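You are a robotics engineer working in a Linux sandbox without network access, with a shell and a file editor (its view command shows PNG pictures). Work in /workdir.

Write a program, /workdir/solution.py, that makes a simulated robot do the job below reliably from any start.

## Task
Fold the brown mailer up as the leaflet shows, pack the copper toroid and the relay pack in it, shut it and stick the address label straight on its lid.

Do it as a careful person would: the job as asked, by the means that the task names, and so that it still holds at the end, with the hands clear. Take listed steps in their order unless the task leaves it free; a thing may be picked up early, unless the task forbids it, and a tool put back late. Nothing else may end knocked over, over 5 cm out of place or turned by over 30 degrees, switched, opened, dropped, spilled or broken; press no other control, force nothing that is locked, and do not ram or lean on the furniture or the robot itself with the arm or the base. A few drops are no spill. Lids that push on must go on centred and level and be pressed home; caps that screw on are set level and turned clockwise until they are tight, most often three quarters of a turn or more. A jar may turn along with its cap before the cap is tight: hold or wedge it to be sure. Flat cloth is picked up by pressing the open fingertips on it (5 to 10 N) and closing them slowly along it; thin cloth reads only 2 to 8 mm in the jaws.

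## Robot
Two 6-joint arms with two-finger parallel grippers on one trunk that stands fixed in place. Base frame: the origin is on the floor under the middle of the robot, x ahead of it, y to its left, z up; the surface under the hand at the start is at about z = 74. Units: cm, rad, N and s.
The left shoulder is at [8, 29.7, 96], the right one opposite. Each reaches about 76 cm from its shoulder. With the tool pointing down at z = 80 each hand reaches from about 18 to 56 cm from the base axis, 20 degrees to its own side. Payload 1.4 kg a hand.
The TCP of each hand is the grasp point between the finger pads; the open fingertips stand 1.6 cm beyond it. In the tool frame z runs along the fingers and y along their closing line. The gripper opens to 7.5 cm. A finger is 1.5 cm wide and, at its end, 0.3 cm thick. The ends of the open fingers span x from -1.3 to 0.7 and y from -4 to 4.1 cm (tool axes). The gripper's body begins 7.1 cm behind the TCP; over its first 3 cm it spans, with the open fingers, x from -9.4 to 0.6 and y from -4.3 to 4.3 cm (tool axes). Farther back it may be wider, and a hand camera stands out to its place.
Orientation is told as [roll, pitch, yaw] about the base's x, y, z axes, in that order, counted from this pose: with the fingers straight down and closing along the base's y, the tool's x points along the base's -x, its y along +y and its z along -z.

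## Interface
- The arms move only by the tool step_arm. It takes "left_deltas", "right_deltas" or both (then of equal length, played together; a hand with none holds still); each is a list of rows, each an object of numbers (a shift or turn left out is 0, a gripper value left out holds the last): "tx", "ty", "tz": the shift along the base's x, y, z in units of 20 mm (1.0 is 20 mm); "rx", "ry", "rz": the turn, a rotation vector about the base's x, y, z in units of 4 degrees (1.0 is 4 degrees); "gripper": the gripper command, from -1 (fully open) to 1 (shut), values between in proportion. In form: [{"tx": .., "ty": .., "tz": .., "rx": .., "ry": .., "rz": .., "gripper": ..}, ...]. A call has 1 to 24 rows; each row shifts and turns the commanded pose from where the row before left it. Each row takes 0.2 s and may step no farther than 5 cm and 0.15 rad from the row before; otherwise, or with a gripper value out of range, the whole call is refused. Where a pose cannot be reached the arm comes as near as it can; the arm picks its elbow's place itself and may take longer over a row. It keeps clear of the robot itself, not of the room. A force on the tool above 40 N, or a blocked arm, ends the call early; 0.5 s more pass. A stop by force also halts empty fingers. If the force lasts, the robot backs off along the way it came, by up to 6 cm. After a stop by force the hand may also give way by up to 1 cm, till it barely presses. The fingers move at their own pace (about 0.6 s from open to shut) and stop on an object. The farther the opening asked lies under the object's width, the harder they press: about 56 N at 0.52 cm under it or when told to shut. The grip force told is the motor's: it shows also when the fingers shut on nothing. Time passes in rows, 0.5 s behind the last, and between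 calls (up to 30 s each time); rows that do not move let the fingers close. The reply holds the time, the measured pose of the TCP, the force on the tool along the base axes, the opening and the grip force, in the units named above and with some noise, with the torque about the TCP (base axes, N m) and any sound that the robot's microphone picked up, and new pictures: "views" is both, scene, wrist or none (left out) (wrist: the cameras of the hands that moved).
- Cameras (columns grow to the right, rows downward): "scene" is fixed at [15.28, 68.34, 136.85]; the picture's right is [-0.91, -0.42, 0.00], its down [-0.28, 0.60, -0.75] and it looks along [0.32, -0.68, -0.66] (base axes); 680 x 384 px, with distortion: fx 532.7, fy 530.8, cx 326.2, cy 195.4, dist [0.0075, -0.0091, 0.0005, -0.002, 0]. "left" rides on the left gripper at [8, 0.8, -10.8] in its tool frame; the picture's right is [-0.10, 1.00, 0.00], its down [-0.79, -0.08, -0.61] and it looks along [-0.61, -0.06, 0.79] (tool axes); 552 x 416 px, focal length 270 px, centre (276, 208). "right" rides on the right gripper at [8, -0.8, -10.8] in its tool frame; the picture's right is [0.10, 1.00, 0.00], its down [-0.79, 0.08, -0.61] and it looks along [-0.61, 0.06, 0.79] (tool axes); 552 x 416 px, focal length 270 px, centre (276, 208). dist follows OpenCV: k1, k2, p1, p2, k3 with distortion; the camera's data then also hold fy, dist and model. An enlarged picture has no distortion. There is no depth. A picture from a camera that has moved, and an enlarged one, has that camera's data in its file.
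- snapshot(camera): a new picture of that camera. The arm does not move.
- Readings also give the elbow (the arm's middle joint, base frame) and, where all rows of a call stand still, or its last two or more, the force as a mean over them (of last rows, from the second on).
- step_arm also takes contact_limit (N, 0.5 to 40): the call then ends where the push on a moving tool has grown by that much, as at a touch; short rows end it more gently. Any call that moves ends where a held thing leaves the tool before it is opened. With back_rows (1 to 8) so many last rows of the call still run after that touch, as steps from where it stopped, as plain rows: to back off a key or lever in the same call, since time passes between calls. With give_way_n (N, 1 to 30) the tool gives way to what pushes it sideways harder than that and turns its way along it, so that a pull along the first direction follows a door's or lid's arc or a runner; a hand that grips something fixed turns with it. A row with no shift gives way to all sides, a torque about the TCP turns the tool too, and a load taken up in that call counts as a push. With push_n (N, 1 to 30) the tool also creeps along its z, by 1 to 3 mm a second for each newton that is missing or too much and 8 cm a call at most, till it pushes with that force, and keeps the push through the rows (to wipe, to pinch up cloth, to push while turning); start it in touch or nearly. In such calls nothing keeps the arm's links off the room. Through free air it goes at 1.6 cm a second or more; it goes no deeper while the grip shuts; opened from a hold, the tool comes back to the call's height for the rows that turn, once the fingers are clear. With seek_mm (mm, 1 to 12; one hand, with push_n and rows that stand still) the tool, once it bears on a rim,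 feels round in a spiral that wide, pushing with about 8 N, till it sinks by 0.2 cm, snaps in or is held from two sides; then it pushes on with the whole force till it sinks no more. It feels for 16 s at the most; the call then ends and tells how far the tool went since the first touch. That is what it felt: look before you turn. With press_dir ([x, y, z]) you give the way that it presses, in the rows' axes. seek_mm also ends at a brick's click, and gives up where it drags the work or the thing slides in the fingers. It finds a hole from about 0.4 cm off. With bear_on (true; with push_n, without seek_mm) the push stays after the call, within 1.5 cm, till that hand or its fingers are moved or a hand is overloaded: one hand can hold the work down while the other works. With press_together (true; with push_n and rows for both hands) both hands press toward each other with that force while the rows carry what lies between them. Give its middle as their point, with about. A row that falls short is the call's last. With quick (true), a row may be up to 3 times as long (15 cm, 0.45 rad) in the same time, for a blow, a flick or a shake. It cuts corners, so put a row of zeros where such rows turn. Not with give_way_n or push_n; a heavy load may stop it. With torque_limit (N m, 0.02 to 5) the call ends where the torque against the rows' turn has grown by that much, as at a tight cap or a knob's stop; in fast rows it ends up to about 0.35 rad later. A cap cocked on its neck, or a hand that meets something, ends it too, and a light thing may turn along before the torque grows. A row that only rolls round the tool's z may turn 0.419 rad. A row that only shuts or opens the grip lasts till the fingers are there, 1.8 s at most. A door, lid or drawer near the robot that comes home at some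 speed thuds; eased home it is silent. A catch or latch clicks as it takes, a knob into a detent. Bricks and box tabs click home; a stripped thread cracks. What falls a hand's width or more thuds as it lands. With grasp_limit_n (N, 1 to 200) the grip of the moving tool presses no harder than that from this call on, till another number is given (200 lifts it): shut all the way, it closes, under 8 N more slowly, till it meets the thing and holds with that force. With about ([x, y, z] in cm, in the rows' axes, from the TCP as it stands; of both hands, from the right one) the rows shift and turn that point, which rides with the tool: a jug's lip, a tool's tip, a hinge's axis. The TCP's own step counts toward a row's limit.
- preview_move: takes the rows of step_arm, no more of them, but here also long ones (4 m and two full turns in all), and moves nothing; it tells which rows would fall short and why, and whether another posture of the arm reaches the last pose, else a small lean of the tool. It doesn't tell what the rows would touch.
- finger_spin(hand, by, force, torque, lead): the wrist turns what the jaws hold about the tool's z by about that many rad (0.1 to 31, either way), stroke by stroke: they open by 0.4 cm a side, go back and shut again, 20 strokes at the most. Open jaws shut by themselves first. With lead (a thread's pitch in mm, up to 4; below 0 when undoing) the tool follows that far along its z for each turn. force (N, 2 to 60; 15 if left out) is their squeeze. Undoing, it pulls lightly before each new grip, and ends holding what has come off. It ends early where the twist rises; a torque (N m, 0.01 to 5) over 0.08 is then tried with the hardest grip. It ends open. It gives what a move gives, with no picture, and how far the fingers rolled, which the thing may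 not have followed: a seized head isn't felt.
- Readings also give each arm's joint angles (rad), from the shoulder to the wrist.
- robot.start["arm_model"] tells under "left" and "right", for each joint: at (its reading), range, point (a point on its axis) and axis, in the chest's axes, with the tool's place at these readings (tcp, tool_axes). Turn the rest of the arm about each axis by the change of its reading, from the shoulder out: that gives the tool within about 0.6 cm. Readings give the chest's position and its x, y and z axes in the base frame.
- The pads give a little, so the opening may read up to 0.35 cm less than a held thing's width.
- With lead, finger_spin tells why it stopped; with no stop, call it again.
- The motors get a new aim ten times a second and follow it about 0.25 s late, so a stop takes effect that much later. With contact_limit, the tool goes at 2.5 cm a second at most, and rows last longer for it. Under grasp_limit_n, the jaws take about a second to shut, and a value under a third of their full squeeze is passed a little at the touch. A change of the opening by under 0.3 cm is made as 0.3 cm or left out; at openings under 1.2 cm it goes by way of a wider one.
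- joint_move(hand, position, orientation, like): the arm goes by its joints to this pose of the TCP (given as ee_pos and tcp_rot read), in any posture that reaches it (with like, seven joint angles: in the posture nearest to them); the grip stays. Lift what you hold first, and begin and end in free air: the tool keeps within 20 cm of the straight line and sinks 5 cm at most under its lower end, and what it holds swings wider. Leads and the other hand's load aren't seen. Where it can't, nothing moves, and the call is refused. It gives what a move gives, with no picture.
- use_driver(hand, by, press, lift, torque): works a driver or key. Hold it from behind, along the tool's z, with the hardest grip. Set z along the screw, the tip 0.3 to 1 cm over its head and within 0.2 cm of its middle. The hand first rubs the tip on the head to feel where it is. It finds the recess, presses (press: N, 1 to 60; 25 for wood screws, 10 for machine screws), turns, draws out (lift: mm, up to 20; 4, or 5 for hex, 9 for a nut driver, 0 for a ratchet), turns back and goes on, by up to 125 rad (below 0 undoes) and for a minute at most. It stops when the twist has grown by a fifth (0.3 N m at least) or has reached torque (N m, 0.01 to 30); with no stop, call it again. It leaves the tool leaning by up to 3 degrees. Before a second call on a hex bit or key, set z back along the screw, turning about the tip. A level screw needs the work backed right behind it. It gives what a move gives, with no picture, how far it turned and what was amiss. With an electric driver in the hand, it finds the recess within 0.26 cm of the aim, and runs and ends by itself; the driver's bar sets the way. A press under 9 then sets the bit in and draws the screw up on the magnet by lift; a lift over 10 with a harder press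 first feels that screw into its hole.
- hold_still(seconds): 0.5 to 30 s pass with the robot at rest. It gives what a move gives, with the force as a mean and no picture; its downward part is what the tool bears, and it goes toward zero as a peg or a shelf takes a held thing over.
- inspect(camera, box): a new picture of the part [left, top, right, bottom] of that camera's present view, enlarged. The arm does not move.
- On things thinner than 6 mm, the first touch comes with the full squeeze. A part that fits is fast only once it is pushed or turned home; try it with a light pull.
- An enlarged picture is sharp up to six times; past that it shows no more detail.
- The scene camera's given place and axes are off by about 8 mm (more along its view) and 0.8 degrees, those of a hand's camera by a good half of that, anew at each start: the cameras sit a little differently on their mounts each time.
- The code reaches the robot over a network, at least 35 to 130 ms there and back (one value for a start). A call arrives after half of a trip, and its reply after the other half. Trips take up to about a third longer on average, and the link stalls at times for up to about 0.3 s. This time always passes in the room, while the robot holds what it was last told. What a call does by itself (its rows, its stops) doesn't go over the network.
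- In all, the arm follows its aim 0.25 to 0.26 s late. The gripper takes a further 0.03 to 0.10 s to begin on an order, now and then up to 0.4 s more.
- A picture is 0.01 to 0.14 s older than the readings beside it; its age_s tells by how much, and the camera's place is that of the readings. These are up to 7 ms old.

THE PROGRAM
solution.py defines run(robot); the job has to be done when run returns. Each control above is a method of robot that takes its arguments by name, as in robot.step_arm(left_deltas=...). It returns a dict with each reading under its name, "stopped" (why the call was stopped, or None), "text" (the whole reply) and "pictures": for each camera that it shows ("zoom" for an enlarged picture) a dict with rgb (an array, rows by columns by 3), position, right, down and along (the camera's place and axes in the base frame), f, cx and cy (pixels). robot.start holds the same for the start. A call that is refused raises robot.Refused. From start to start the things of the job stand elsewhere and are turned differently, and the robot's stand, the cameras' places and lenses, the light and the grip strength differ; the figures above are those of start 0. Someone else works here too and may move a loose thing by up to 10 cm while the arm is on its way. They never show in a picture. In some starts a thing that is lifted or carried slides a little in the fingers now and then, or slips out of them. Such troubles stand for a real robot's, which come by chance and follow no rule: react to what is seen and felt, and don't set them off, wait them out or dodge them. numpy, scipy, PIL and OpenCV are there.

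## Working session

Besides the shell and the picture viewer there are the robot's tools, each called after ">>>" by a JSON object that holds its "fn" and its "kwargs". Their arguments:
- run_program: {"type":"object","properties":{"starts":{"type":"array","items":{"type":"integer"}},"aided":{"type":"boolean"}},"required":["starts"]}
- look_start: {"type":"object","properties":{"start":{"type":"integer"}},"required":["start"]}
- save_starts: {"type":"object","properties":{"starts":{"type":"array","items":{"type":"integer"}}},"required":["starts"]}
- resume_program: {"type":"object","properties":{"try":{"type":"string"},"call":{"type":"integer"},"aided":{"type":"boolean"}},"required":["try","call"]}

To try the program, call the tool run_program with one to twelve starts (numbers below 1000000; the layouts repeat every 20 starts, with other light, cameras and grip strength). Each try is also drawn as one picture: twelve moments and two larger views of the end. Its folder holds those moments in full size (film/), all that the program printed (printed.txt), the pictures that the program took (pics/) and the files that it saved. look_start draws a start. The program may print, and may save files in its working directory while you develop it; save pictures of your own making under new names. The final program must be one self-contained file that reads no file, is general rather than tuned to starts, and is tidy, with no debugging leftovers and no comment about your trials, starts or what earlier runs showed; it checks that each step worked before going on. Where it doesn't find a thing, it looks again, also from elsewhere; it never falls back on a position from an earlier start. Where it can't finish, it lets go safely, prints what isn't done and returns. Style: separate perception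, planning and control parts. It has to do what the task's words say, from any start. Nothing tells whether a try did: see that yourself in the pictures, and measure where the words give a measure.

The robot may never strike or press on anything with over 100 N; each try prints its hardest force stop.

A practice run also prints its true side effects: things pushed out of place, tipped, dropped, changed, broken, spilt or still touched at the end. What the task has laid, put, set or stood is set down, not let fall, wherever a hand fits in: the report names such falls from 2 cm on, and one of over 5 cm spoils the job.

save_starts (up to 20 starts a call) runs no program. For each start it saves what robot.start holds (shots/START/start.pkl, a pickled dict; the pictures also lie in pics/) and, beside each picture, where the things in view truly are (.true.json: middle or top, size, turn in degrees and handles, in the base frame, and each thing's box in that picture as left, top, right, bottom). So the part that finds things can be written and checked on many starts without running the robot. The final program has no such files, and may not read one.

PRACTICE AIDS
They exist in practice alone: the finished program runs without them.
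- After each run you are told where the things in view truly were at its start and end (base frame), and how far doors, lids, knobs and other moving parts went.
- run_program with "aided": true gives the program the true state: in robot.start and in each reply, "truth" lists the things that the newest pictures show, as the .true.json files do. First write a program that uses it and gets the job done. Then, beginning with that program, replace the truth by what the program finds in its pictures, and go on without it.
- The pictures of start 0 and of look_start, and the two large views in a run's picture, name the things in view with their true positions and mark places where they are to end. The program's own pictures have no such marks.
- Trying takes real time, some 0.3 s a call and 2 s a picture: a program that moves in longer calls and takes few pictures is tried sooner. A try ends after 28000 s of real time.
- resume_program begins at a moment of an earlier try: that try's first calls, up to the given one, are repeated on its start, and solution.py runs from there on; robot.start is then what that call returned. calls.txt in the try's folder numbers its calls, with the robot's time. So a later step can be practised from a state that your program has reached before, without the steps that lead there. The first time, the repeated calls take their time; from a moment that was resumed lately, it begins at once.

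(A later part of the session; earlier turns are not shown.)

```bash
cd /workdir && cat src/35_strokes.py
```

```text
# ---------------------------------------------------------------- planning: strokes, in the mailer's frame

OPEN = 7.5
CREASE_MOMENT = 0.7  # N cm, for each cm of crease
PRESS = 20.0  # N: with which a hand holds the blank down
FACE_SLOPE = rad(8)  # of the fingers' outer faces


class Step:
    """One row's aim for one hand: the tool's pose, the opening, and a force to push with at a point of the tool."""

    def __init__(self, target, width=None, force=None, at=(0, 0, TIP)):
        self.target, self.width, self.force, self.at = target, width, force, at

    def within(self, frame):
        return Step(frame @ self.target, self.width, None if self.force is None else frame[:3, :3] @ self.force, self.at)


def raised(tool, height):
    return pose(height * Z) @ tool


class Edge:
    """A spot on the outer edge of a panel that lies on the table, and the arc on which it rises."""

    def __init__(self, name, spot):
        _, point, self.axis, _ = PANELS[name]
        self.name, self.out = name, np.cross(Z, self.axis)
        self.moment = CREASE_MOMENT * np.ptp(PANELS[name][3] @ self.axis)
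        self.length = (vec(*spot, 0) - point) @ self.out
        self.hinge = vec(*spot, CARD / 2) - self.length * self.out

    def direction(self, angle):
        return self.out * math.cos(angle) + Z * math.sin(angle)


class Pinch:
    """Raises a flat panel with one hand: one open finger stands on its parent, the other is shut on its edge,
    and the hand rolls over the standing finger."""

    FIRST_ROLL, WIDTH = rad(8), 4.5
    # From try to try: degrees by which the standing finger is lower, the gap left at the edge, and the press (N).
    TRIES = ((0, 0.45, 19), (-0.8, 0.65, 17), (0.3, 0.55, 20), (-1.5, 0.35, 15))

    def __init__(self, edge, hand, side, slant, roll):
        self.edge, self.hand, self.roll = edge, hand, rad(roll)
        self.squeeze = dict(grasp_limit_n=20 if edge.name == "front" else 17)
        upright = aimed(Z + side * math.tan(rad(slant)), side)
        outer, self.middle = np.sign(upright[:, 1] @ edge.out) * Y, vec(0.45 * np.sign(slant), 0, TIP)
        self.catching, self.standing = self.middle + 3.73 * outer, self.middle - 3.8 * outer
        self.axes = rot(-edge.axis * (CARD + 0.03) / OPEN) @ upright
        rolling = self.rolling(self.start(), np.linspace(0, self.roll, 3), 25)
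        self.stroke = [Step(raised(self.start(), 2.5), OPEN)] + rolling + [Step(raised(rolling[-1].target, 3), OPEN)]

    def start(self, angle=0.0, attempt=0):
        """The tool's pose before its fingers shut on a panel that stands at this angle."""
        tilt, gap, _ = self.TRIES[attempt % len(self.TRIES)]
        spot = self.edge.hinge * [1, 1, 0] + self.edge.out * (self.edge.length * math.cos(angle) + gap + 0.3 * (angle > 0))
        level = placed(self.axes, spot, self.catching)
        if angle > 0:
            return turn_about(apply(level, self.standing), self.edge.axis * 0.3 * self.edge.length * math.sin(angle) / OPEN) @ level
        return turn_about(apply(level, self.middle), self.edge.axis * rad(tilt)) @ level

    def rolling(self, start, rolls, press):
        return [Step(turn_about(apply(start, self.standing), self.edge.axis * roll) @ start, self.WIDTH, -Z * press, self.standing)
                for roll in rolls]

    def fits(self, room, frame, angles):
        return room.allows(self.hand, [step.within(frame) for step in self.stroke], standing_card(frame, [angles], family(self.edge.name)))


class Press:
    """Holds the mailer down with the shut fingertips."""

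    def __init__(self, axes, point, force=PRESS, width=0.0, touched=()):
        lowest = tip_corner(axes, -Z) * [1, abs(axes[2, 1]) > 0.05, 1]
        self.tool, self.force, self.width, self.touched = placed(axes, point, lowest), -Z * force, width, touched
        self.approach = raised(self.tool, 2)

    def taking(self):
        return [Step(raised(self.tool, 1))] + touch_down(self.tool, -self.force[2])

    def loosening(self):
        return []

    def leaving(self):
        return [Step(self.tool, force=-Z * press) for press in (5, 0)] + [Step(raised(self.tool, z)) for z in (0.5, 1.5, 3)]


def leaning_axes(side, near, out, back, turn):
    """Tool axes that lean by so many degrees toward two directions, the camera being turned from the second toward the first."""
    return aimed(Z + side * math.tan(rad(out)) + near * math.tan(rad(back)), near * math.cos(rad(turn)) + side * math.sin(rad(turn)))


def presses(hand, points, frame, height=CARD, force=PRESS, touched=()):
    """Ways for one hand to press on one of these points, the more upright ones first."""
    side = frame[:3, :3].T @ Y * -SIDES[hand]
    near = frame[:3, :3].T @ -X
    leans = [(15, 15), (25, 0), (25, 25), (5, 30), (25, -15), (38, 0), (35, 25), (15, 40), (38, -20), (48, 0), (45, 30),
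             (54, 0), (54, 25)]
    axes = [leaning_axes(side, near, *lean, turn) for lean in leans for turn in (45, 0, 90)]
    return [Press(a, vec(*point, height), force, 0.0, touched) for point in points for a in axes]


class Grip:
    """Holds the mailer by the faces of a panel."""

    width = 5.0

    def __init__(self, tool, touched, first, force=5, reach_in=5.0):
        """`first` is the pose in which the panel is taken."""
        self.tool, self.touched, self.first, self.force, self.reach_in = tool, touched, first, -Z * force, reach_in
        self.approach = self.first @ pose(-reach_in * Z)

    def taking(self):
        return ([Step(blend(self.approach, self.first, share)) for share in (0.2, 0.5, 0.76, 1, 1)]
                + [Step(self.first, 0)] * 4 + self.setting())

    def setting(self):
        return [Step(blend(self.first, self.tool, share), force=self.force) for share in np.linspace(0.2, 1, 5)]

    def loosening(self):
        return [Step(self.tool, 0, self.force * 0.3)] + [Step(self.tool, self.width)] * 2

    def leaving(self):
        return [Step(self.tool @ pose(-Z * self.reach_in * k)) for k in (0.2, 0.6, 1)]


class FrontGrip(Grip):
    """Holds the mailer by its front wall, and sets that wall upright."""

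    def __init__(self, hand, angles, along, slant, height=2.8, width=5.0):
        side, self.width, self.wall = SIDES[hand] * X, width, angles["front"]
        flat = placed(aimed(-Y + side * math.tan(rad(slant)), side), vec(0, -HALF_WIDTH - height, CARD / 2) + along * side, (0, 0, TIP))
        upright, first = (panel_poses({"front": wall})["front"] @ flat for wall in (rad(89), self.wall))
        super().__init__(upright, ("front",), first, 9)

    def lifting(self, tilts):
        """Steps that tilt the mailer about its back edge by so many degrees."""
        return [Step(tilted(rad(tilt)) @ self.tool) for tilt in tilts]


def front_grips(hand, angles):
    return [FrontGrip(hand, angles, along, slant) for slant in (28, 38) for along in (4.4, 3.2)]


class Fold:
    """Folds a raised panel right over with the flat of the shut fingers while the other hand holds the blank."""

    DEPTH = 1.4

    def __init__(self, edge, hand, side, slant, lean, anchors):
        """The fingers slant to one side, and lean outward, by so many degrees."""
        self.edge, self.hand, self.anchors, self.hold = edge, hand, anchors, None
        self.axes = aimed(Z + edge.out * math.tan(rad(lean)) + side * math.tan(rad(slant)), side)
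        self.face = rad(90 - lean) + FACE_SLOPE
        self.corner = tip_corner(self.axes, -edge.out - Z)
        self.stroke = [Step(self.tool(a, self.DEPTH, beyond)) for a, beyond in zip(rad([25, 65, 110, 178]), (1, 0, 0, 0))]

    def tool(self, angle, depth=0.0, beyond=0.0):
        """The tool's pose with the panel's edge lying on the finger, `depth` above its tip."""
        edge = self.edge
        tip = (edge.hinge + edge.length * edge.direction(angle) - depth * edge.direction(max(angle, self.face))
               - CARD / 2 * edge.direction(angle + math.pi / 2))
        return placed(self.axes, tip + beyond * edge.out, self.corner)

    def fits(self, room, frame, angles):
        """Whether both hands have room with the mailer in this frame; chooses the holding hand's pose."""
        holder, name = OTHER[self.hand], self.edge.name
        if not room.allows(self.hand, [step.within(frame) for step in self.stroke], standing_card(frame, [angles], family(name))):
            return False
        swept = [{name: angle} for angle in rad([45, 70, 90, 110, 135, 160])]
        self.hold = choose_hold(room, holder, frame, presses(holder, self.anchors, frame), self.stroke, swept)
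        return self.hold is not None


class Together:
    """Strokes of several kinds that must all have room; of each kind the first that has is chosen."""

    def __init__(self, *kinds):
        self.kinds, self.chosen = kinds, []

    def fits(self, room, frame, angles):
        found = (fitting(room, frame, ways, angles) for ways in self.kinds)
        self.chosen = list(itertools.takewhile(bool, found))
        return len(self.chosen) == len(self.kinds)


def pinches(name, hands=HANDS):
    """The ways to raise the flat front wall, or the flat back wall by an ear, the preferred ones first."""
    spots = [(3.5, -10.2), (7, -10.2)] if name == "front" else [(10.1, 9.86)]
    return [Pinch(Edge(name, (along * SIDES[hand], out)), hand, SIDES[hand] * X, slant, roll)
            for roll in ((30, 25) if name == "front" else (10,)) for slant in (0, 8, 15) for along, out in spots for hand in hands]


def front_folds():
    """The ways to fold the raised front wall over."""
    return [Fold(Edge("front", (along * s, -10.2)), hand, s * X, slant, lean, [(-2 * s, 2.6), (-4 * s, 2.6)])
            for lean in (0, -10) for slant in (12, 22, 30) for along in (5.5, 7.5) for hand, s in SIDES.items()]


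def touch_down(tool, press, at=(0, 0, TIP)):
    """Steps that bring the fingertips down on a spot and press."""
    return [Step(raised(tool, z)) for z in (0.5, 0.15)] + [Step(tool, force=-Z * press * k, at=at) for k in (0.3, 0.65, 1, 1)]
```

```bash
cd /workdir && cat src/36_pushes.py
```

```text
def _finger_surface():
    """Points over the finger on the tool's +y side, with the jaws shut."""
    points = []
    for back in np.r_[np.arange(0, 3, 0.25), np.arange(3, 7.3, 0.5)]:
        low, high, thickness = finger_section(back)
        points += [(x, y, TIP - back) for x in np.linspace(low, high, 3 + int(2 * (high - low))) for y in (0, thickness)]
    return np.array(points)


FINGER_SURFACE = _finger_surface()


def leaning(side, back, camera):
    """Tool axes with the wrist so many degrees toward the mailer's right and toward its front."""
    return aimed(Z + X * math.tan(rad(side)) - Y * math.tan(rad(back)), camera)


class Stage:
    """A moment of a push: hinge angles (degrees), the fingertip's spot on the panel, the tool's axes, the force,
    how far the finger stays off the panel, and the opening."""

    def __init__(self, angles, spot, axes, force=0.0, off=0.0, width=0.0):
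        self.angles, self.spot, self.axes, self.force, self.off, self.width = angles, vec(*spot), axes, force, off, width

    def toward(self, other, share):
        mix = lambda a, b: a + (b - a) * share
        return Stage({name: mix(angle, other.angles[name]) for name, angle in self.angles.items()},
                     mix(self.spot, other.spot), blend(pose(rotation=self.axes), pose(rotation=other.axes), share)[:3, :3],
                     mix(self.force, other.force), mix(self.off, other.off), mix(self.width, other.width))


class Push:
    """Turns panels by pushing on the outside of one of them with a finger, while the other hand holds the mailer."""

    GAIN, CORRECTIONS = 1.2, 2  # N for each cm that the finger trails, and how often that is made up at a stage

    def __init__(self, hand, panel, angles, stages, returns, holds, finger=0, touched=(), reach_in=4.5):
        """`returns` are the stages on the way back; `finger` picks one of the open fingers by its side of the tool;
        `touched` are further panels that the fingers may touch; `holds` gives the other hand's choices for a frame."""
        self.hand, self.panel, self.rest, self.stages, self.returns = hand, panel, angles, stages, returns
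        self.holds, self.finger, self.touched, self.hold, self.reach_in = holds, finger, [panel, *touched], None, reach_in

    def tip(self, stage):
        return vec(0, self.finger * stage.width / 2, TIP)

    def angles(self, stage):
        return {**self.rest, **{name: rad(angle) for name, angle in stage.angles.items()}}

    def normal(self, stage):
        return panel_poses(self.angles(stage))[self.panel][:3, 2]

    def step(self, stage, more=np.zeros(3)):
        """The step at which the finger lies against the panel, by its tip or by its face."""
        panel = panel_poses(self.angles(stage))[self.panel]
        tool = placed(stage.axes, apply(panel, vec(*stage.spot, 0)), self.tip(stage))
        sides = [self.finger] if stage.width else (-1, 1)
        surface = np.vstack([(FINGER_SURFACE + Y * stage.width / 2) * [1, side, 1] for side in sides])
        local = apply(inv(panel) @ tool, surface)
        through = np.where(inside_polygon(PANELS[self.panel][3], local), local[:, 2], -np.inf)
        first = np.argmax(through)
        return Step(pose(-panel[:3, 2] * (through[first] + stage.off)) @ tool, stage.width,
                    panel[:3, :3] @ self.force(stage) + more, surface[first])

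    def force(self, stage):
        """The finger's force, in the axes of the flat blank."""
        return stage.force * Z

    def between(self, a, b, stride=0.9):
        """The stages after a up to b, one for each row."""
        stages = (a, a.toward(b, 0.5), b)
        tools = [self.step(stage).target for stage in stages]
        tips = [apply(tool, self.tip(stage)) for tool, stage in zip(tools, stages)]
        count = math.ceil(max(np.linalg.norm(np.diff(tips, axis=0), axis=1).sum() / stride, gap(tools[0], tools[2])[1] / 0.07, 1))
        return [a.toward(b, (i + 1) / count) for i in range(count)]

    def drawn_back(self, stage, share=1.0):
        return self.step(stage).target @ pose(-Z * self.reach_in * share)

    def fits(self, room, frame, _):
        """Whether both hands have room with the mailer in this frame; chooses the holding hand's pose."""
        stages = self.stages[:1] + [a.toward(b, share) for a, b in zip(self.stages, self.stages[1:]) for share in (0.5, 1)]
        stroke = [self.step(stage) for stage in stages]
        ends = [Step(self.drawn_back(stage), stage.width) for stage in (self.stages[0], self.returns[-1])]
        if not room.allows(self.hand, [step.within(frame) for step in stroke + ends], None):
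            return False
        states = [self.angles(stage) for stage in stages]
        others = [name for name in PANEL_NAMES if name not in self.touched]
        for state, step in zip(states, stroke):
            postures = room.postures(self.hand, frame @ step.target, step.width)
            if (card_gap(postures, standing_card(frame, [state], self.touched), slice(None)) < 0.2
                    or card_gap(postures, standing_card(frame, [state], others), slice(FINGER_BALLS, None)) < 0.3):
                return False
        if self.holds is None:
            return True
        self.hold = choose_hold(room, OTHER[self.hand], frame, self.holds(frame), stroke + ends,
                                states + [self.angles(self.returns[-1])])
        return self.hold is not None


class Swing(Push):
    """Turns a panel that is gripped by its faces; the stages give the tool's axes in the flat blank."""

    def step(self, stage, more=np.zeros(3)):
        panel = panel_poses(self.angles(stage))[self.panel]
        return Step(panel @ placed(stage.axes, vec(*stage.spot, CARD / 2), (0, 0, TIP)), stage.width, more)


def pressing(hand, points):
    return lambda frame: presses(hand, points, frame)


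def among(holds):
    return lambda _: holds


def card_gap(postures, card, balls):
    """Least distance from some of a hand's balls to these points of card."""
    return (cKDTree(card).query(postures.centres[balls])[0] - postures.radii[balls]).min() if len(card) else np.inf


def back_wall_pushes(angles, start, end, hands=HANDS):
    """The ways to lift the back wall over by the side edge of the tuck."""
    for lean, back in ((48, 20), (48, 35), (48, 45)):
        for hand in hands:
            s = SIDES[hand]
            stage = lambda wall, force, off=0.0: Stage(
                {"back": wall, "lid": 9 * force, "tuck": 2 * force}, (5.6 * s, 21),
                leaning(s * lean, np.interp(wall, [20, 80], [back, 0]), -Y), force, off)
            stages = [stage(start, 0, 0 if start < 20 else 1.5)]
            stages += [stage(wall, 0.9) for wall in np.linspace(start + 12, end, math.ceil((end - start) / 30))]
            anchors = [(-7 * s, -2), (-7.8 * s, -3)] if start < 20 else [(-u * s, -2.5) for u in (12, 13.5, 16.5)]
            yield Push(hand, "tuck", angles, stages, [stage(0.56 * end, 0, 0.8)], pressing(OTHER[hand], anchors))


def front_wall_raisings(angles):
    """The ways to fold the front wall over, and before that to raise it if it is too flat to get behind."""
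    return [Together(front_folds()) if angles["front"] > rad(15) else Together(front_folds(), pinches("front"))]


def back_wall_raisings(angles):
    """The ways to lift the flat back wall by an ear, so that the other hand gets under the tuck."""
    return [Together(back_wall_pushes(angles, 7, 85, [hand]), pinches("back", [OTHER[hand]])) for hand in HANDS]


def back_wall_uprightings(angles):
    """The ways to hold the back wall against its ears' stop, so that it stays nearly upright."""
    for push in back_wall_pushes(angles, deg(angles["back"]), 97):
        push.returns[0].angles["back"] = 84
        yield push


def wall_creases(angles):
    """The ways to press the raised back wall as far over as it goes, so that it will stay upright."""
    for lean, back, u in ((52, -14, 0), (58, -14, 0), (52, -20, 2)):
        for hand, s in SIDES.items():
            stage = lambda wall, force, off=0.0: Stage({"back": wall, "lid": 3 * force}, (u * s, 13.2),
                                                       leaning(s * lean, np.interp(wall, [75, 105, 145], [back, 0, 8]), -Y), force, off)
            stages = [stage(deg(angles["back"]), 0, 1.5), stage(105, 0.6), stage(130, 1.2), stage(143, 3.5)]
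            yield Push(hand, "lid", angles, stages, [stage(110, 0), stage(84, 0, 1)],
                       pressing(OTHER[hand], [(-u * s, -2.5) for u in (12, 13.5, 16.5)]), touched=["tuck"])


def back_ear_pushes(side, angles, end=152):
    """The ways to sweep an ear of the back wall round until it nearly lies on that wall."""
    name, s = side + " back ear", SIDES[side]
    start = deg(angles[name])
    for lean, back, turn in ((55, 46, 100), (53, 40, 90)):
        axes = leaning(s * lean, back, s * heading(rad(-s * turn)))
        stage = lambda ear, force, off=0.0: Stage({name: ear, "back": np.interp(ear, [60, 150], [91, 72])},
                                                  (11.6 * s, HALF_WIDTH + np.interp(ear, [0, 156], [2.4, 1.9])), axes, force, off)
        stages = [stage(start, 0, 1.6)] + [stage(ear, np.interp(ear, [30, 90], [2.2, 1.5]))
                                           for ear in np.linspace(start + 25, end, math.ceil((end - start) / 32))]
        yield Push(side, name, {**angles, "front": rad(89)}, stages, [stage(120, 0), stage(88, 0, 0.7)],
                   among(front_grips(OTHER[side], angles)))


def front_ear_swings(side, angles):
    """The ways to grip an ear of the front wall from above and turn it round."""
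    name, s = side + " front ear", SIDES[side]
    for end, slant, start in ((160, 0, 20), (156, 8, 24), (160, 0, 32)):
        axes = aimed(-Y - s * X * math.tan(rad(slant)), -s * X)
        stage = lambda ear, width=0: Stage({name: ear}, (11.5 * s, -7.1), axes, 0, 0, width)
        start = max(start, deg(angles[name]))
        yield Swing(side, name, angles, [stage(start, 5), stage(start), stage(90), stage(end)], [stage(94), stage(94, 2.5)],
                    pressing(OTHER[side], [(-u * s, v) for u, v in ((5, 0), (12, 0), (13.5, -2.5))]), touched=["front"])


def roll_pushes(side, angles):
    """The ways to raise a side wall and curl its strip over the ears, ending with a finger on either side of it."""
    s = SIDES[side]
    names = [side + part for part in (" outer", " top", " inner")]
    for back in (31, 36, 25):
        def stage(wall, top, inner, reach, lean, force, width=0.0):
            return Stage(dict(zip(names, (wall, top, inner))), (s * (15.11 + reach), np.interp(wall, [15, 70], [-2.5, 0])),
                         leaning(s * lean, np.interp(wall, [20, 90], [5, back]), -Y), force, 0, width)
        stages = [stage(5, 4, 3, 4.4, 52, 0), stage(15, 12, 6, 4.2, 48, 0.7), stage(40, 22, 10, 3.6, 32, 0.7),
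                  stage(65, 22, 10, 3.6, 15, 0.7), stage(88, 24, 10, 3.6, 5, 0.8), stage(92, 48, 12, 3.6, 0, 1.6, 3.0),
                  stage(91, 76, 12, 3.8, 0, 1.6, 5.8), stage(90, 96, 20, 4.0, 0, 1.6, 5.2),
                  stage(90, 96, 48, 4.2, 0, 1.6, 3.8), stage(90, 90, 70, 4.2, 0, 1.6, 2.4)]
        yield Push(side, names[2], {**angles, "front": rad(89)}, stages, stages[-1:], among(front_grips(OTHER[side], angles)), s,
                   names[:2] + [side + " front ear", side + " back ear"])


def rolls(sides, angles):
    return (push for side in sides for push in roll_pushes(side, angles))


def across(side, slant):
    """Tool axes for gripping a panel by its faces, with the wrist toward the blank's back and so far to one side."""
    return aimed(Y * math.cos(rad(slant)) + SIDES[side] * X * math.sin(rad(slant)), SIDES[side] * X - Y)


def tuck_grips(hand, angles, then):
    """Holds on the flat tuck's side edge, which take the lid from some hinge angles to others."""
    flats = [placed(across(hand, slant), vec(5.6 * SIDES[hand], 20.8, CARD / 2), (0, 0, TIP)) for slant in (79, 85)]
    return [Grip(panel_poses(then)["tuck"] @ flat, ("tuck",), panel_poses(angles)["tuck"] @ flat, 1, 3.4) for flat in flats]


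def leaned(angles, lean):
    """The hinge angles once the lid has been taken to a slope in degrees, with the back wall giving its share."""
    wall = angles["back"] + 0.35 * (rad(lean) - slope(angles, "lid"))
    return {**angles, "back": wall, "lid": rad(lean) - wall}


def swing(hand, name, angles, spot, axes, course, holds):
    """Grips a panel and takes it through a course of slopes for the lid and angles for itself; the last is its rest."""
    def stage(state, width=0):
        lid = leaned(angles, state[0])
        return Stage({"back": deg(lid["back"]), "lid": deg(lid["lid"]), name: state[1]}, spot, axes, 0, 0, width)
    return Swing(hand, name, angles, [stage(course[0], 5.5)] + [stage(state) for state in course[:-1]],
                 [stage(course[-1]), stage(course[-1], 2.5)], among(holds), touched=["lid", "tuck", hand + " wing"])


def wing_swings(side, angles):
    """The ways to crease a wing while the other hand holds the lid upright, with the tuck bent out of the way."""
    name, held = side + " wing", {**angles, "tuck": angles["tuck"] - rad(11)}
    for end in (152, 148, 143):
        course = [(88, angle) for angle in (deg(angles[name]), 75, end, 92)]
        for slant in (35, 32):
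            yield swing(side, name, held, (11.7 * SIDES[side], 15.3), across(side, slant), course,
                        tuck_grips(OTHER[side], angles, leaned(held, 88)))


def tuck_swings(angles):
    """The ways to crease the tuck, while the other hand tilts the mailer back to bring the turn within the wrist's range."""
    for tilt in (20, 24, 28, 32):
        for slant in (60, 50, 72):
            for hand, s in SIDES.items():
                stage = lambda tuck, share, width=0: Stage({"tilt": tilt * share, "lid": -4 * share, "tuck": tuck}, (5.7 * s, 21.1),
                                                           across(hand, slant), 0, 0, width)
                start, grips = deg(angles["tuck"]), [FrontGrip(OTHER[hand], angles, 2.6, low, 3.7, 3.2) for low in (59, 55)]
                yield Swing(hand, "tuck", angles, [stage(start, 0, 5), stage(start, 0), stage(max(start, 45), 0.7), stage(109, 1)],
                            [stage(75, 0.5), stage(60, 0), stage(60, 0, 2)], among(grips),
                            touched=["lid", hand + " wing"], reach_in=3.6)


def lid_presses(hand, frame, spot, force):
    """Ways to press on the level lid."""
    return presses(hand, [spot], frame, HEIGHT + CARD, force, ("lid", "tuck", "left wing", "right wing"))


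def lid_press(room, frame, spot, force, hands=HANDS):
    """The first hand and hold with room for pressing on a spot of the lid, or None."""
    return next(((hand, hold) for hand in hands for hold in lid_presses(hand, frame, spot, force)
                 if room.allows(hand, [Step(hold.tool, 0, hold.force).within(frame)], None)), None)


class FrontStop:
    """A finger before the front wall, for the mailer to lean on."""

    width, touched = 0.0, ("front",)

    def __init__(self, axes, along):
        self.tool = placed(axes, vec(along, -HALF_WIDTH, 3.2), tip_corner(axes, Y))
        self.force, self.approach = Y * 0.01, pose(vec(0, -2, 2)) @ self.tool

    def taking(self):
        return [Step(pose(vec(0, -y, z)) @ self.tool) for y, z in ((2, 1), (1.8, 0), (1.2, 0), (0.6, 0), (0, 0))]

    def loosening(self):
        return []

    def leaving(self):
        return [Step(pose(vec(0, -y, 0)) @ self.tool @ pose(-back * Z)) for y, back in ((0.5, 0), (1, 1), (1, 3), (1, 5), (1, 7))]


class Shutting:
    """Shuts the lid with one open hand: its front finger bends the tuck in, the other closes on the lid behind it,
    the wedge so held is led in behind the front wall, and the rear finger presses the lid down. The other hand keeps
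    the mailer from sliding while the lid is steep."""

    REACH, WIDE = 3.6, 5.6  # of the fingertips beyond the tuck's crease, and their opening at first

    def __init__(self, hand, angles, side, first):
        """The wrist leans to the side throughout, and at first by so many degrees to the front."""
        self.hand, self.rest, self.hold = hand, angles, None
        self.upright = aimed(Z + SIDES[hand] * X * math.tan(rad(side)), SIDES[hand] * X)
        start, bent = vec(deg(angles["lid"]), deg(angles["tuck"]), first), vec(10, 100, -20)
        wedge = lambda lid, tuck: (lid + tuck / 2 - 90, 2 * self.REACH * math.cos(rad(tuck / 2)))
        mixes = lambda a, b, count: np.linspace(a, b, count + 1)[1:]
        self.approach = raised(self.step("tuck", start[:2], first, self.WIDE).target, 2.5)
        self.bending = [Step(raised(self.approach, -down), self.WIDE) for down in (1, 1.8, 2.4)]
        self.bending += [self.step("tuck", row[:2], row[2], self.WIDE, row[3]) for row in mixes([*start, 0.8], [*bent, 2.5], 7)]
        self.bending += [self.step("tuck", row[:2], *row[2:], 2.5) for row in mixes([*bent, self.WIDE], [18, 102, *wedge(18, 102)], 4)]
        self.leaning = [self.step("lid", state, *wedge(*state), 2.5, np.interp(state[0], [20, 50], [2.5, 1.3]))
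                        for state in mixes([18, 102], [46, 106], 8)]
        self.leading = [self.step("lid", state, *wedge(*state), 3, 0.7) for state in ((49, 110), (52, 112), (55, 112), (58, 111))]
        self.leading += [self.step("lid", (lid, 90), 26, 3.8, 3.5) for lid in mixes(58, 72, 4)]
        self.pressing = [self.step("lid", (lid, 90), lean, width, 4) for lid, lean, width in mixes([72, 26, 3.8], [77, 0, 4.4], 5)]
        self.pressing += [self.step("lid", (lid, 90), 0, width, force) for lid, width, force in (
            (78, 5.4, 5), (79, 6.4, 5), (83, 6.4, 6), (87, 6.4, 8), (90, 6.4, 10), (90, 6.4, 13), (90, 6.4, 13))]

    def state(self, lid, tuck):
        return {**self.rest, "lid": rad(lid), "tuck": rad(tuck)}

    def step(self, panel, state, lean, width, down=0.0, forward=0.0):
        """The step with a fingertip on the tuck or the lid, at these angles of the two; the wrist leans to the front."""
        way, axes = 1 if panel == "tuck" else -1, rot(X * rad(lean)) @ self.upright
        spot = vec(SIDES[self.hand], PANELS["tuck"][1][1] + way * self.REACH, 0)
        tip = vec(0.6, -way * np.sign(self.upright[1, 1]) * width / 2, TIP)
        return Step(placed(axes, apply(panel_poses(self.state(*state))[panel], spot), tip), width, -Z * down - Y * forward, tip)

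    def fits(self, room, frame, _):
        held = [Step(self.approach, self.WIDE)] + self.bending[::3] + self.leaning[::-4]
        if not room.allows(self.hand, [step.within(frame) for step in held + self.leading[::-3] + self.pressing[::2]], None):
            return False
        s = -SIDES[self.hand]
        stops = [FrontStop(leaning(s * side, front, s * X), s * along) for along in (1, 2.5) for side in (48, 56) for front in (14, 24)]
        self.hold = choose_hold(room, OTHER[self.hand], frame, stops, held, [self.rest, self.state(46, 106)])
        return self.hold is not None


def shuttings(angles):
    return (Shutting(hand, angles, side, first) for first in (-8, 4) for side in (30, 40) for hand in HANDS)
```

```bash
cd /workdir && cat src/10_mailer.py src/32_routes.py; cat exp/live.py exp/p2.py su.py o.sh
```

```text
# ---------------------------------------------------------------- the mailer's shape
# Its frame: origin under the middle of the base, x to the right, y to the back, z up.

CARD = 0.15
HALF_LENGTH, HALF_WIDTH, HEIGHT = 8.83, 4.55, 5.62
SIDES = {"left": -1, "right": 1}


def _mirrored(half):
    return half + [(-u, v) for u, v in reversed(half)]


def _panels():
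    """name: (parent, point on the hinge, hinge axis, outline when flat)."""
    notch = [(1.1 * math.cos(a), -10.2 + 1.1 * math.sin(a)) for a in rad([0, 25, 50, 77])]
    tuck = [(5.07 + 2.2 * math.cos(a), 21.82 + 2.2 * math.sin(a)) for a in rad([0, 22.5, 45, 67.5, 90])]
    panels = {
        "base": (None, (0, 0), X, _mirrored([(8.83, -4.55), (8.83, 4.55)])),
        "front": ("base", (0, -4.55), -X, _mirrored(notch[::-1] + [(8.6, -10.2), (8.6, -4.55)])),
        "back": ("base", (0, 4.55), X, _mirrored([(8.6, 4.55), (8.6, 10.17)])),
        "lid": ("back", (0, 10.17), X, _mirrored([(7.8, 10.17), (7.8, 18.98)])),
        "tuck": ("lid", (0, 18.88), X, _mirrored([(7.27, 18.88)] + tuck)),
    }
    ear = [(8.5, 4.9), (12.25, 4.9), (12.66, 5.3), (12.66, 8.39), (10.2, 9.85), (8.5, 9.97)]
    wing = [(7.7, 10.45), (8.6, 10.6), (9.6, 11.08), (10.64, 11.92), (11.6, 13.0), (12.44, 14.2), (12.44, 16.62),
            (7.7, 18.42)]
    for side, s in SIDES.items():
        def add(name, parent, outline, hinge):
            points = [(s * u, v) for u, v in outline]
            panels[side + " " + name] = (parent, (s * hinge, 0), -s * Y, points[::s])
        add("outer", "base", [(8.83, -4.72), (14.52, -4.72), (14.52, 4.72), (8.83, 4.72)], 8.83)
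        add("top", side + " outer", [(14.44, -4.3), (15.11, -4.3), (15.11, 4.3), (14.44, 4.3)], 14.44)
        add("inner", side + " top", [(15.11, -4.28), (20.58, -4.02), (20.58, 4.02), (15.11, 4.28)], 15.11)
        add("back ear", "back", ear, 8.5)
        add("front ear", "front", [(u, -v) for u, v in reversed(ear)], 8.5)
        add("wing", "lid", wing, 7.7)
    return {name: (parent, vec(*hinge, CARD / 2), axis, np.array([(u, v, CARD / 2) for u, v in outline]))
            for name, (parent, hinge, axis, outline) in panels.items()}


PANELS = _panels()
PANEL_NAMES = list(PANELS)
HINGES = PANEL_NAMES[1:]


def tilted(angle):
    """The mailer's pose when it is tilted about its back edge."""
    return turn_about(HALF_WIDTH * Y, -angle * X)


def panel_poses(angles):
    """For each panel, the transform from the flat blank to its place at these hinge angles and this tilt."""
    poses = {"base": tilted(angles.get("tilt", 0.0))}
    for name in HINGES:
        parent, point, axis, _ = PANELS[name]
        angle = angles.get(name, 0.0)
        poses[name] = poses[parent] @ turn_about(point, axis * angle) if angle else poses[parent]
    return poses


def family(name):
    """A panel and all that hang on it."""
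    return [name] + [member for child in HINGES if PANELS[child][0] == name for member in family(child)]


def _scatter(outline, spacing=0.8):
    edge = [a + (b - a) * share for a, b in zip(outline, np.roll(outline, -1, 0))
            for share in np.arange(0, 1, spacing / np.linalg.norm(b - a))]
    low, high = outline.min(0), outline.max(0)
    grid = np.array([(u, v, low[2]) for u in np.arange(low[0], high[0], spacing) for v in np.arange(low[1], high[1], spacing)])
    return np.vstack([edge, grid[inside_polygon(outline, grid)]])


PANEL_POINTS = {name: _scatter(panel[3]) for name, panel in PANELS.items()}


def mailer_points(angles, names=PANEL_NAMES):
    """Points all over the named panels at these hinge angles."""
    poses = panel_poses(angles)
    return np.vstack([apply(poses[name], PANEL_POINTS[name]) for name in names])


def lies_flat(spot, angles):
    """Whether this spot of the blank still lies on the table."""
    poses, point = panel_poses(angles), vec(*spot, CARD / 2)[None]
    return any(inside_polygon(PANELS[name][3], point)[0] and apply(poses[name], point)[0, 2] < 0.6 for name in PANELS)


def slope(angles, name):
    """How far a panel has turned from the table."""
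    return 0.0 if name == "base" else angles[name] + slope(angles, PANELS[name][0])
def rest_pose(hand, height=94.0):
    """A place for a hand that has nothing to do."""
    side = -SIDES[hand]
    return pose((36, 30 * side, height), aimed(Z - 0.2 * X, -X + 0.3 * side * Y))


def sweep(room, start, end, stride, turn):
    """Tool poses of both hands on the way between two sets of joint angles, in steps of a given size."""
    poses = lambda share: {hand: room.kinematics[hand].chain(start[hand] + share * (end[hand] - start[hand]))[0]
                           for hand in HANDS}
    coarse = [poses(share) for share in np.linspace(0, 1, 5)]
    steps = np.array([gap(a[hand], b[hand]) for a, b in zip(coarse, coarse[1:]) for hand in HANDS]) / [stride, turn]
    count = max(1, math.ceil(4 * steps.max()))
    return [poses((i + 1) / count) for i in range(count)]


def lifted(room, hand, tool, height):
    """Joint angles with the fingertips at least so high, as nearly over the given pose as the arm can."""
    rise = max(0.0, height - apply(tool, [0, 0, TIP])[2])
    inward = unit((room.kinematics[hand].points[0] - tool[:3, 3]) * [1, 1, 0])
    tilts = [turn_about(tool[:3, 3], np.cross(Z, inward) * rad(tilt)) @ tool for tilt in (0, 10, 20, 30, 40)]
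    postures = room.postures(hand, [raised(option, rise) for option in tilts])
    return postures.q[np.argmax(postures.margin > rad(4))]


def plan_route(room, now, targets, widths, card):
    """Joint angles for both hands from their present poses to the targets, clear of everything; `widths` are
    their openings at the start and at the end."""
    goals = {**now, **targets}
    joints = lambda tools: {hand: room.postures(hand, tools[hand]).q for hand in HANDS}
    rests = joints({hand: rest_pose(hand) for hand in HANDS})
    top = max([card[:, 2].max()] + [TABLE_Z + 2]) + 2.5

    def candidates(now, goals):
        start, end = joints(now), joints(goals)
        yield [start, end]
        for height in (top, top + 4, top + 9):
            up, over = ({hand: lifted(room, hand, tools[hand], height) if hand in targets else start[hand]
                         for hand in HANDS} for tools in (now, goals))
            yield [start, up, end]
            yield [start, over, end]
            yield [start, up, over, end]
            for hand in targets if len(targets) == 2 else ():
                yield [start, up, {**up, hand: over[hand]}, over, end]
            yield [start, up, {**up, **{hand: rests[hand] for hand in targets}}, over, end]

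    def routes():
        """The plain ways first, then those on which a hand leaves or arrives along its fingers."""
        yield from candidates(now, goals)
        for back in (7, 13):
            for hand in targets:
                away, before = ({**tools, hand: tools[hand] @ pose(-back * Z)} for tools in (now, goals))
                yield from (route + [joints(goals)] for route in candidates(now, before))
                yield from ([joints(now)] + route for route in candidates(away, goals))

    def leeways(tools):
        shares = np.linspace(0, 1, len(tools))
        postures = {hand: room.postures(hand, [stage[hand] for stage in tools], np.interp(shares, [0.3, 0.6], widths[hand])) for hand in HANDS}
        apart = clearance(postures["left"].centres, postures["right"].centres, postures["left"].radii)
        return np.array([room.leeway(hand, postures[hand], card) for hand in targets] + [apart - 0.5])

    needed = np.minimum(leeways([now, goals]).min(1) - 0.15, 1.5)
    best = (-np.inf, None)
    for route in routes():
        tools = [stage for a, b in zip(route, route[1:]) for stage in sweep(room, a, b, 2.0, 0.15)]
        spare = (leeways(tools).min(1) - needed).min()
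        if spare >= 0:
            return route
        best = max(best, (spare, route), key=lambda pair: pair[0])
    if best[0] < -1.0:
        raise Trouble("no clear way for the hands")
    return best[1]


def standing_card(frame, states, without=()):
    """Points of the panels that stand clear of the table, for each of these sets of hinge angles."""
    points = np.vstack([mailer_points(angles, [name for name in PANEL_NAMES if name not in without]) for angles in states])
    return apply(frame, points[points[:, 2] > 0.6])


def choose_hold(room, hand, frame, holds, stroke, states):
    """The first of these holds that leaves room for the other hand's stroke and for the panels it moves, or None."""
    tools, touched = np.array([hold.tool for hold in holds]), holds[0].touched
    level = [{**state, "tilt": 0.0} for state in states]
    postures = room.postures(hand, frame @ np.stack([tools, [hold.approach for hold in holds]], 1), holds[0].width)
    fit = room.leeway(hand, postures, standing_card(frame, [level[0], level[-1]], touched)).min(1) > 0.6
    fit &= room.leeway(hand, room.postures(hand, frame @ tools), standing_card(frame, level, touched)) > 0.6
    fit &= room.leeway(hand, room.postures(hand, frame @ tilted(max(state.get("tilt", 0) for state in states)) @ tools)) > 0.6
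    worker = room.commanded(OTHER[hand], [step.within(frame) for step in stroke])
    for index in np.flatnonzero(fit):
        if clearance(postures.centres[index, :, None], worker.centres, worker.radii).min() > ARM_GAP:
            pushing = room.commanded(hand, [Step(holds[index].tool, force=holds[index].force).within(frame)])
            if min(room.body_leeway(hand, pushing).min() - 0.4, clearance(pushing.centres, worker.centres, worker.radii).min() - ARM_GAP) > room.caution:
                return holds[index]
    return None
import pickle,time,os,traceback
np.set_printoptions(precision=2,suppress=True,linewidth=200)
AL=lambda n:n.replace(' wall top',' top').replace(' lid wing',' wing').replace(' wall','').replace(' flap','')
AB=lambda n:''.join(w[0] for w in n.replace('wing','g').split()) if ' ' in n else n
FR=lambda f:None if f is None else np.r_[f[:2,3],deg(yaw_of(f))].round(1)
T0=time.time()
import builtins
def print(*a,**k):
    with open("out.txt","a") as f: builtins.print(*a,file=f)
class Spy:
    def __init__(s,robot,n=0): s.r=robot; s.n=n; s.start=robot.start; s.Refused=robot.Refused; s.truth={}; s.fresh={}; s.t=0; s.eat(robot.start)
    def eat(s,r):
        s.fresh.update({t['name'].replace('brown mailer ',''):t for t in (r.get('truth') or [])}); s.truth.update(s.fresh); s.t=r.get('time',s.t)
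    def __getattr__(s,name):
        def f(**k):
            s.n+=1; r=getattr(s.r,name)(**k)
            if name not in('snapshot','inspect'): s.fresh={}
            s.eat(r)
            if 'left_ee_pos' in r and name!='snapshot':
                open('log.txt','a').write('%d %.1f %s '%(s.n,r['time'],''.join(h[0]+str(len(k[h+'_deltas'])) for h in HANDS if h+'_deltas' in k) or name)+' | '.join('%s w%.2f f%s'%(r[h+'_ee_pos'],r[h+'_grip_width'],r[h+'_wrist_force']) for h in HANDS)+'\n')
            for l in r['text'].split('\n'):
                if name not in('inspect','snapshot') and l.strip() and not l.startswith(('time','left_','right_','chest','truth','picture','stops so far','left joints','right joints')): print('   [%d] %s'%(s.n,l[:110]))
            return r
        return f
def overlay(belief,p,name,polys=()):
    im=cv2.cvtColor(p.rgb,cv2.COLOR_RGB2BGR).copy(); poses=Model(belief.box,belief.angles).poses
    for c in [apply(t,c[3]) for t,c in zip(poses,PANELS.values())]+list(polys):
        cv2.polylines(im,[np.clip(p.project(c)*16,-1e5,1e5).astype('i4')],True,(0,255,0),1,cv2.LINE_AA,4)
    cv2.imwrite(name+'.jpg',im)
def compare(w,tag):
    fr=w.rig.robot.fresh; T={AL(n):t['now'] for n,t in fr.items() if 'now' in t}; m=fr.get('brown mailer'); A=w.belief.angles; b=FR(w.belief.box)
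    s='  %s[%d] box %s'%(tag,w.rig.robot.n,b)
    if m: s+=' err %s%s'%(np.r_[b[:2]-m['centre'][:2],(b[2]-m['yaw']+180)%360-180].round(1),' TILT %s'%m['tilt'] if m['tilt'] else '')
    if T: s+=' '+' '.join('%s=%d/%d%s'%(AB(n),T[n],deg(A[n]),'!!'*int(abs(T[n]-deg(A[n]))>5)) for n in HINGES if n in T and (abs(T[n]-deg(A[n]))>2.5 or (tag=='obs' and abs(T[n])>3 and n not in w.locked)))
    else: s+=' '+' '.join('%s=%d'%(AB(n),deg(A[n])) for n in HINGES if tag=='obs' and abs(A[n])>.05 and n not in w.locked)
    print(s,flush=True)
def keep(w,pics,before,tag,**more):
    n=w.rig.robot.n
    pickle.dump(dict(pics=[{k:v for k,v in p.__dict__.items() if k not in('smooth','warmth','colours')} for p in pics],mean=before.mean,cov=before.cov,truth=dict(w.rig.robot.fresh),**more),open('k%03d_%s.pkl'%(n,tag),'wb'))
    for p in pics: overlay(w.belief,p,'s%03d_%s_%s'%(n,tag,p.source))
def hook(cls,name):
    def deco(f):
        old=getattr(cls,name); setattr(cls,name,lambda s,*a,**k:f(old,s,*a,**k))
    return deco
PICS=[]; PEEK=set()
@hook(Rig,'picture')
def _(old,s,*a):
    p=old(s,*a); PICS.append(p); return p
@hook(Watcher,'look')
def _(old,s,*hands):
    PICS.clear(); b=s.belief.copy()
    try: old(s,*hands)
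    finally: compare(s,'look'); keep(s,PICS,b,'look')
@hook(Watcher,'observe')
def _(old,s,hinges=()):
    PICS.clear(); b=s.belief.copy(); old(s,hinges); compare(s,'obs'); keep(s,PICS,b,'obs',hinges=hinges,locked=set(s.locked))
@hook(Watcher,'survey')
def _(old,s):
    PICS.clear()
    try: old(s)
    finally: keep(s,PICS,s.belief,'survey')
    compare(s,'survey'); print('   edge',s.table.edge,'label',FR(s.label),[(i.name,FR(f)) for i,f in s.places.items()])
@hook(Watcher,'sight_item')
def _(old,s,item,hand):
    PICS.clear(); r=old(s,item,hand); t=s.rig.robot.fresh.get(item.name,{}); print('  item',item.name,r,FR(s.places[item]),t.get('centre'),t.get('yaw')); keep(s,PICS,s.belief,'item'); return r
@hook(Watcher,'contents')
def _(old,s):
    PICS.clear(); r=old(s); fr=s.rig.robot.fresh; print('  contents',[i.name for i in r],[(apply(inv(s.belief.box),fr[i.name]['centre']),fr[i.name]['tilt']) for i in ITEMS if i.name in fr]); keep(s,PICS,s.belief,'contents'); return r
@hook(Watcher,'sight_label')
def _(old,s,hand,frame,*a,**k):
    PICS.clear(); r=old(s,hand,frame,*a,**k); t=s.rig.robot.fresh.get('address label',{})
    print('  label',hand,None if r is None else np.r_[r[:3,3],deg(yaw_of(r))],t.get('centre'),t.get('yaw'),t.get('tilt')); keep(s,PICS,s.belief,'label',frame=frame)
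    for p in PICS: overlay(s.belief,p,'s%03d_label_%s'%(s.rig.robot.n,p.source),[apply(frame if r is None else r,LABEL_HALF*np.array([[1,1,0],[1,-1,0],[-1,-1,0],[-1,1,0]]))])
    return r
def snap(w,tag):
    p=w.close_up('scene',apply(w.belief.box,np.array([(u,v,z) for u in(-16,16) for v in(-9,12) for z in(0,12)])))
    if p is not None: cv2.imwrite('s%03d_%s.jpg'%(w.rig.robot.n,tag.replace(' ','_')),p.rgb[...,::-1])
    return ' '.join('%s=%d'%(AB(AL(n)),t['now']) for n,t in w.rig.robot.fresh.items() if 'now' in t and abs(t['now'])>3 and AL(n) not in w.locked)
BOTH=set()
def note(s,tag,hand,**v):
    if tag in BOTH:
        PICS.clear(); ps=[s.rig.picture(h) for h in HANDS]; keep(s.watcher,ps,s.belief,tag,hand=hand)
    a=s.arms[hand]; B=inv(s.belief.box); r=s.rig.reply
    print('     %s[%d] %s tip %s w %.2f f %s'%(tag,s.rig.robot.n,hand[0],apply(B@a.tool,FINGERTIP).round(1),a.opening,r[hand+'_wrist_force']),' '.join('%s %s'%(k,np.round(x,1)) for k,x in v.items()),snap(s.watcher,tag) if tag in PEEK else '',flush=True)
Bench.note=note
@hook(Bench,'back_off')
def _(old,s):
    print('     trouble:',snap(s.watcher,'trouble'),[l.name for l in traceback.extract_tb(__import__('sys').exc_info()[2])][1:]); old(s)
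@hook(Job,'move')
def _(old,s,goal):
    print('  move',FR(s.belief.box),'->',FR(goal)); old(s,goal)
def save(job,name):
    rig,w=job.rig,job.watcher
    pickle.dump(dict(n=rig.robot.n,start={k:v for k,v in rig.robot.start.items()},mean=job.belief.mean,cov=job.belief.cov,reply={k:v for k,v in rig.reply.items() if k!='pictures'},
      arms={h:{k:v for k,v in a.__dict__.items() if k not in('belief','kinematics')} for h,a in rig.arms.items()},table=w.table.__dict__,places={i.name:f for i,f in w.places.items()},label=w.label,locked=w.locked,
      job={k:v for k,v in job.__dict__.items() if k not in('rig','belief','room','watcher','bench','handling','peel','layout')},layout=job.layout and job.layout.__dict__),open(name,'wb'))
def restore(robot,path):
    st=pickle.load(open(path,'rb')); spy=Spy(robot,st['n']); spy.start=st['start']; job=Job(spy); w=job.watcher
    job.belief.mean,job.belief.cov=st['mean'],st['cov']; job.rig.reply=st['reply']; job.__dict__.update(st['job'])
    if st.get('layout'): job.layout=Layout.__new__(Layout); job.layout.__dict__.update(st['layout'])
    for h,a in job.rig.arms.items(): a.__dict__.update(st['arms'][h])
    tb=Table.__new__(Table); tb.__dict__.update(st['table']); job.room.things['table']=tb; w.note_label(st['label']); w.locked=st['locked']
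    for i in ITEMS:
        if i.name in st['places']: w.note_item(i,st['places'][i.name])
    return job
STOP=[]; CAP=[2400]
@hook(Job,'next_task')
def _(old,s):
    t=old(s); save(s,'cp%03d.pkl'%s.rig.robot.n); print('TASK',t and t[0],'call',s.rig.robot.n,'t %.0f'%s.rig.robot.t,'real %.0f cpu %.0f'%(time.time()-T0,time.process_time()),flush=True)
    return None if t and (t[0] in STOP or time.time()-T0>CAP[0]) else t
real_run=run
FROM=[None]
def run(robot):
    try:
        if robot.start['time']>1: resume(robot,*FROM)
        else: real_run(Spy(robot))
    except Exception: print('CRASH',traceback.format_exc()[-1500:])
def resume(robot,tr,n,retry=True):
    job=restore(robot,'/workdir/runs/%s/cp%03d.pkl'%(tr,n))
    try: job.work(); print('DONE')
    except Trouble as t: print('Not done:',t); job.bench.back_off()
    job.rig.travel(**{h:rest_pose(h) for h in HANDS})
PEEK|={'pressed','left','rolled','pinched','curled'}
Job.MOST_TRIES=5
import sys,glob,re
for d in sorted(glob.glob('runs/%s_start*'%sys.argv[1]),key=lambda d:int(d.split('start')[1])):
    if len(sys.argv)>2 and d.split('start')[1] not in sys.argv[2:]: continue
    out=[]; task=None; last=''
    KEY={'front':'front','back':'back','uprighting':'back','right back ear':'rbe','left back ear':'lbe','right front ear':'rfe','left front ear':'lfe','right wing':'rg','left wing':'lg','tuck':'tuck','lid':'lid'}
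    for l in open(d+'/out.txt'):
        if l.startswith('TASK'):
            m=re.match(r'TASK (.*) call (\d+) t (\d+) real (\d+) cpu (\d+)',l); task=m[1]; last='t%s real%s cpu%s'%m.groups()[2:]
            out.append('| %s@%s'%(KEY.get(task,task.split()[0][:6] if 'roll' not in task else task[0]+'roll'),m[2]))
        elif l.startswith('  move'): out.append('mv')
        elif l.startswith('  obs') and task in KEY:
            m=re.search(r' %s=(-?\d+)(/-?\d+)?(!!)?'%KEY[task],l)
            if m: out.append(m[1]+((m[2]) if m[3] else ''))
        elif 'stopped in' in l and 'left the tool' not in l: out.append('<%s>'%l.strip()[:75])
        elif not l.startswith(' ') and l.strip(): out.append('<<%s>>'%l.strip().split(': ',1)[-1][:60])
    print('==',d.split('start')[1],last,' '.join(out))
#!/bin/bash
# usage: o.sh try [from-pattern]
f=runs/$1/out.txt
if [ -n "$2" ]; then sed -n "/$2/,\$p" $f; else cat $f; fi | sed -E 's/ (lt|li|rt|ri)=[0-9]+\/[0-9]+(!!)?//g' | cut -c1-${W:-170}
```

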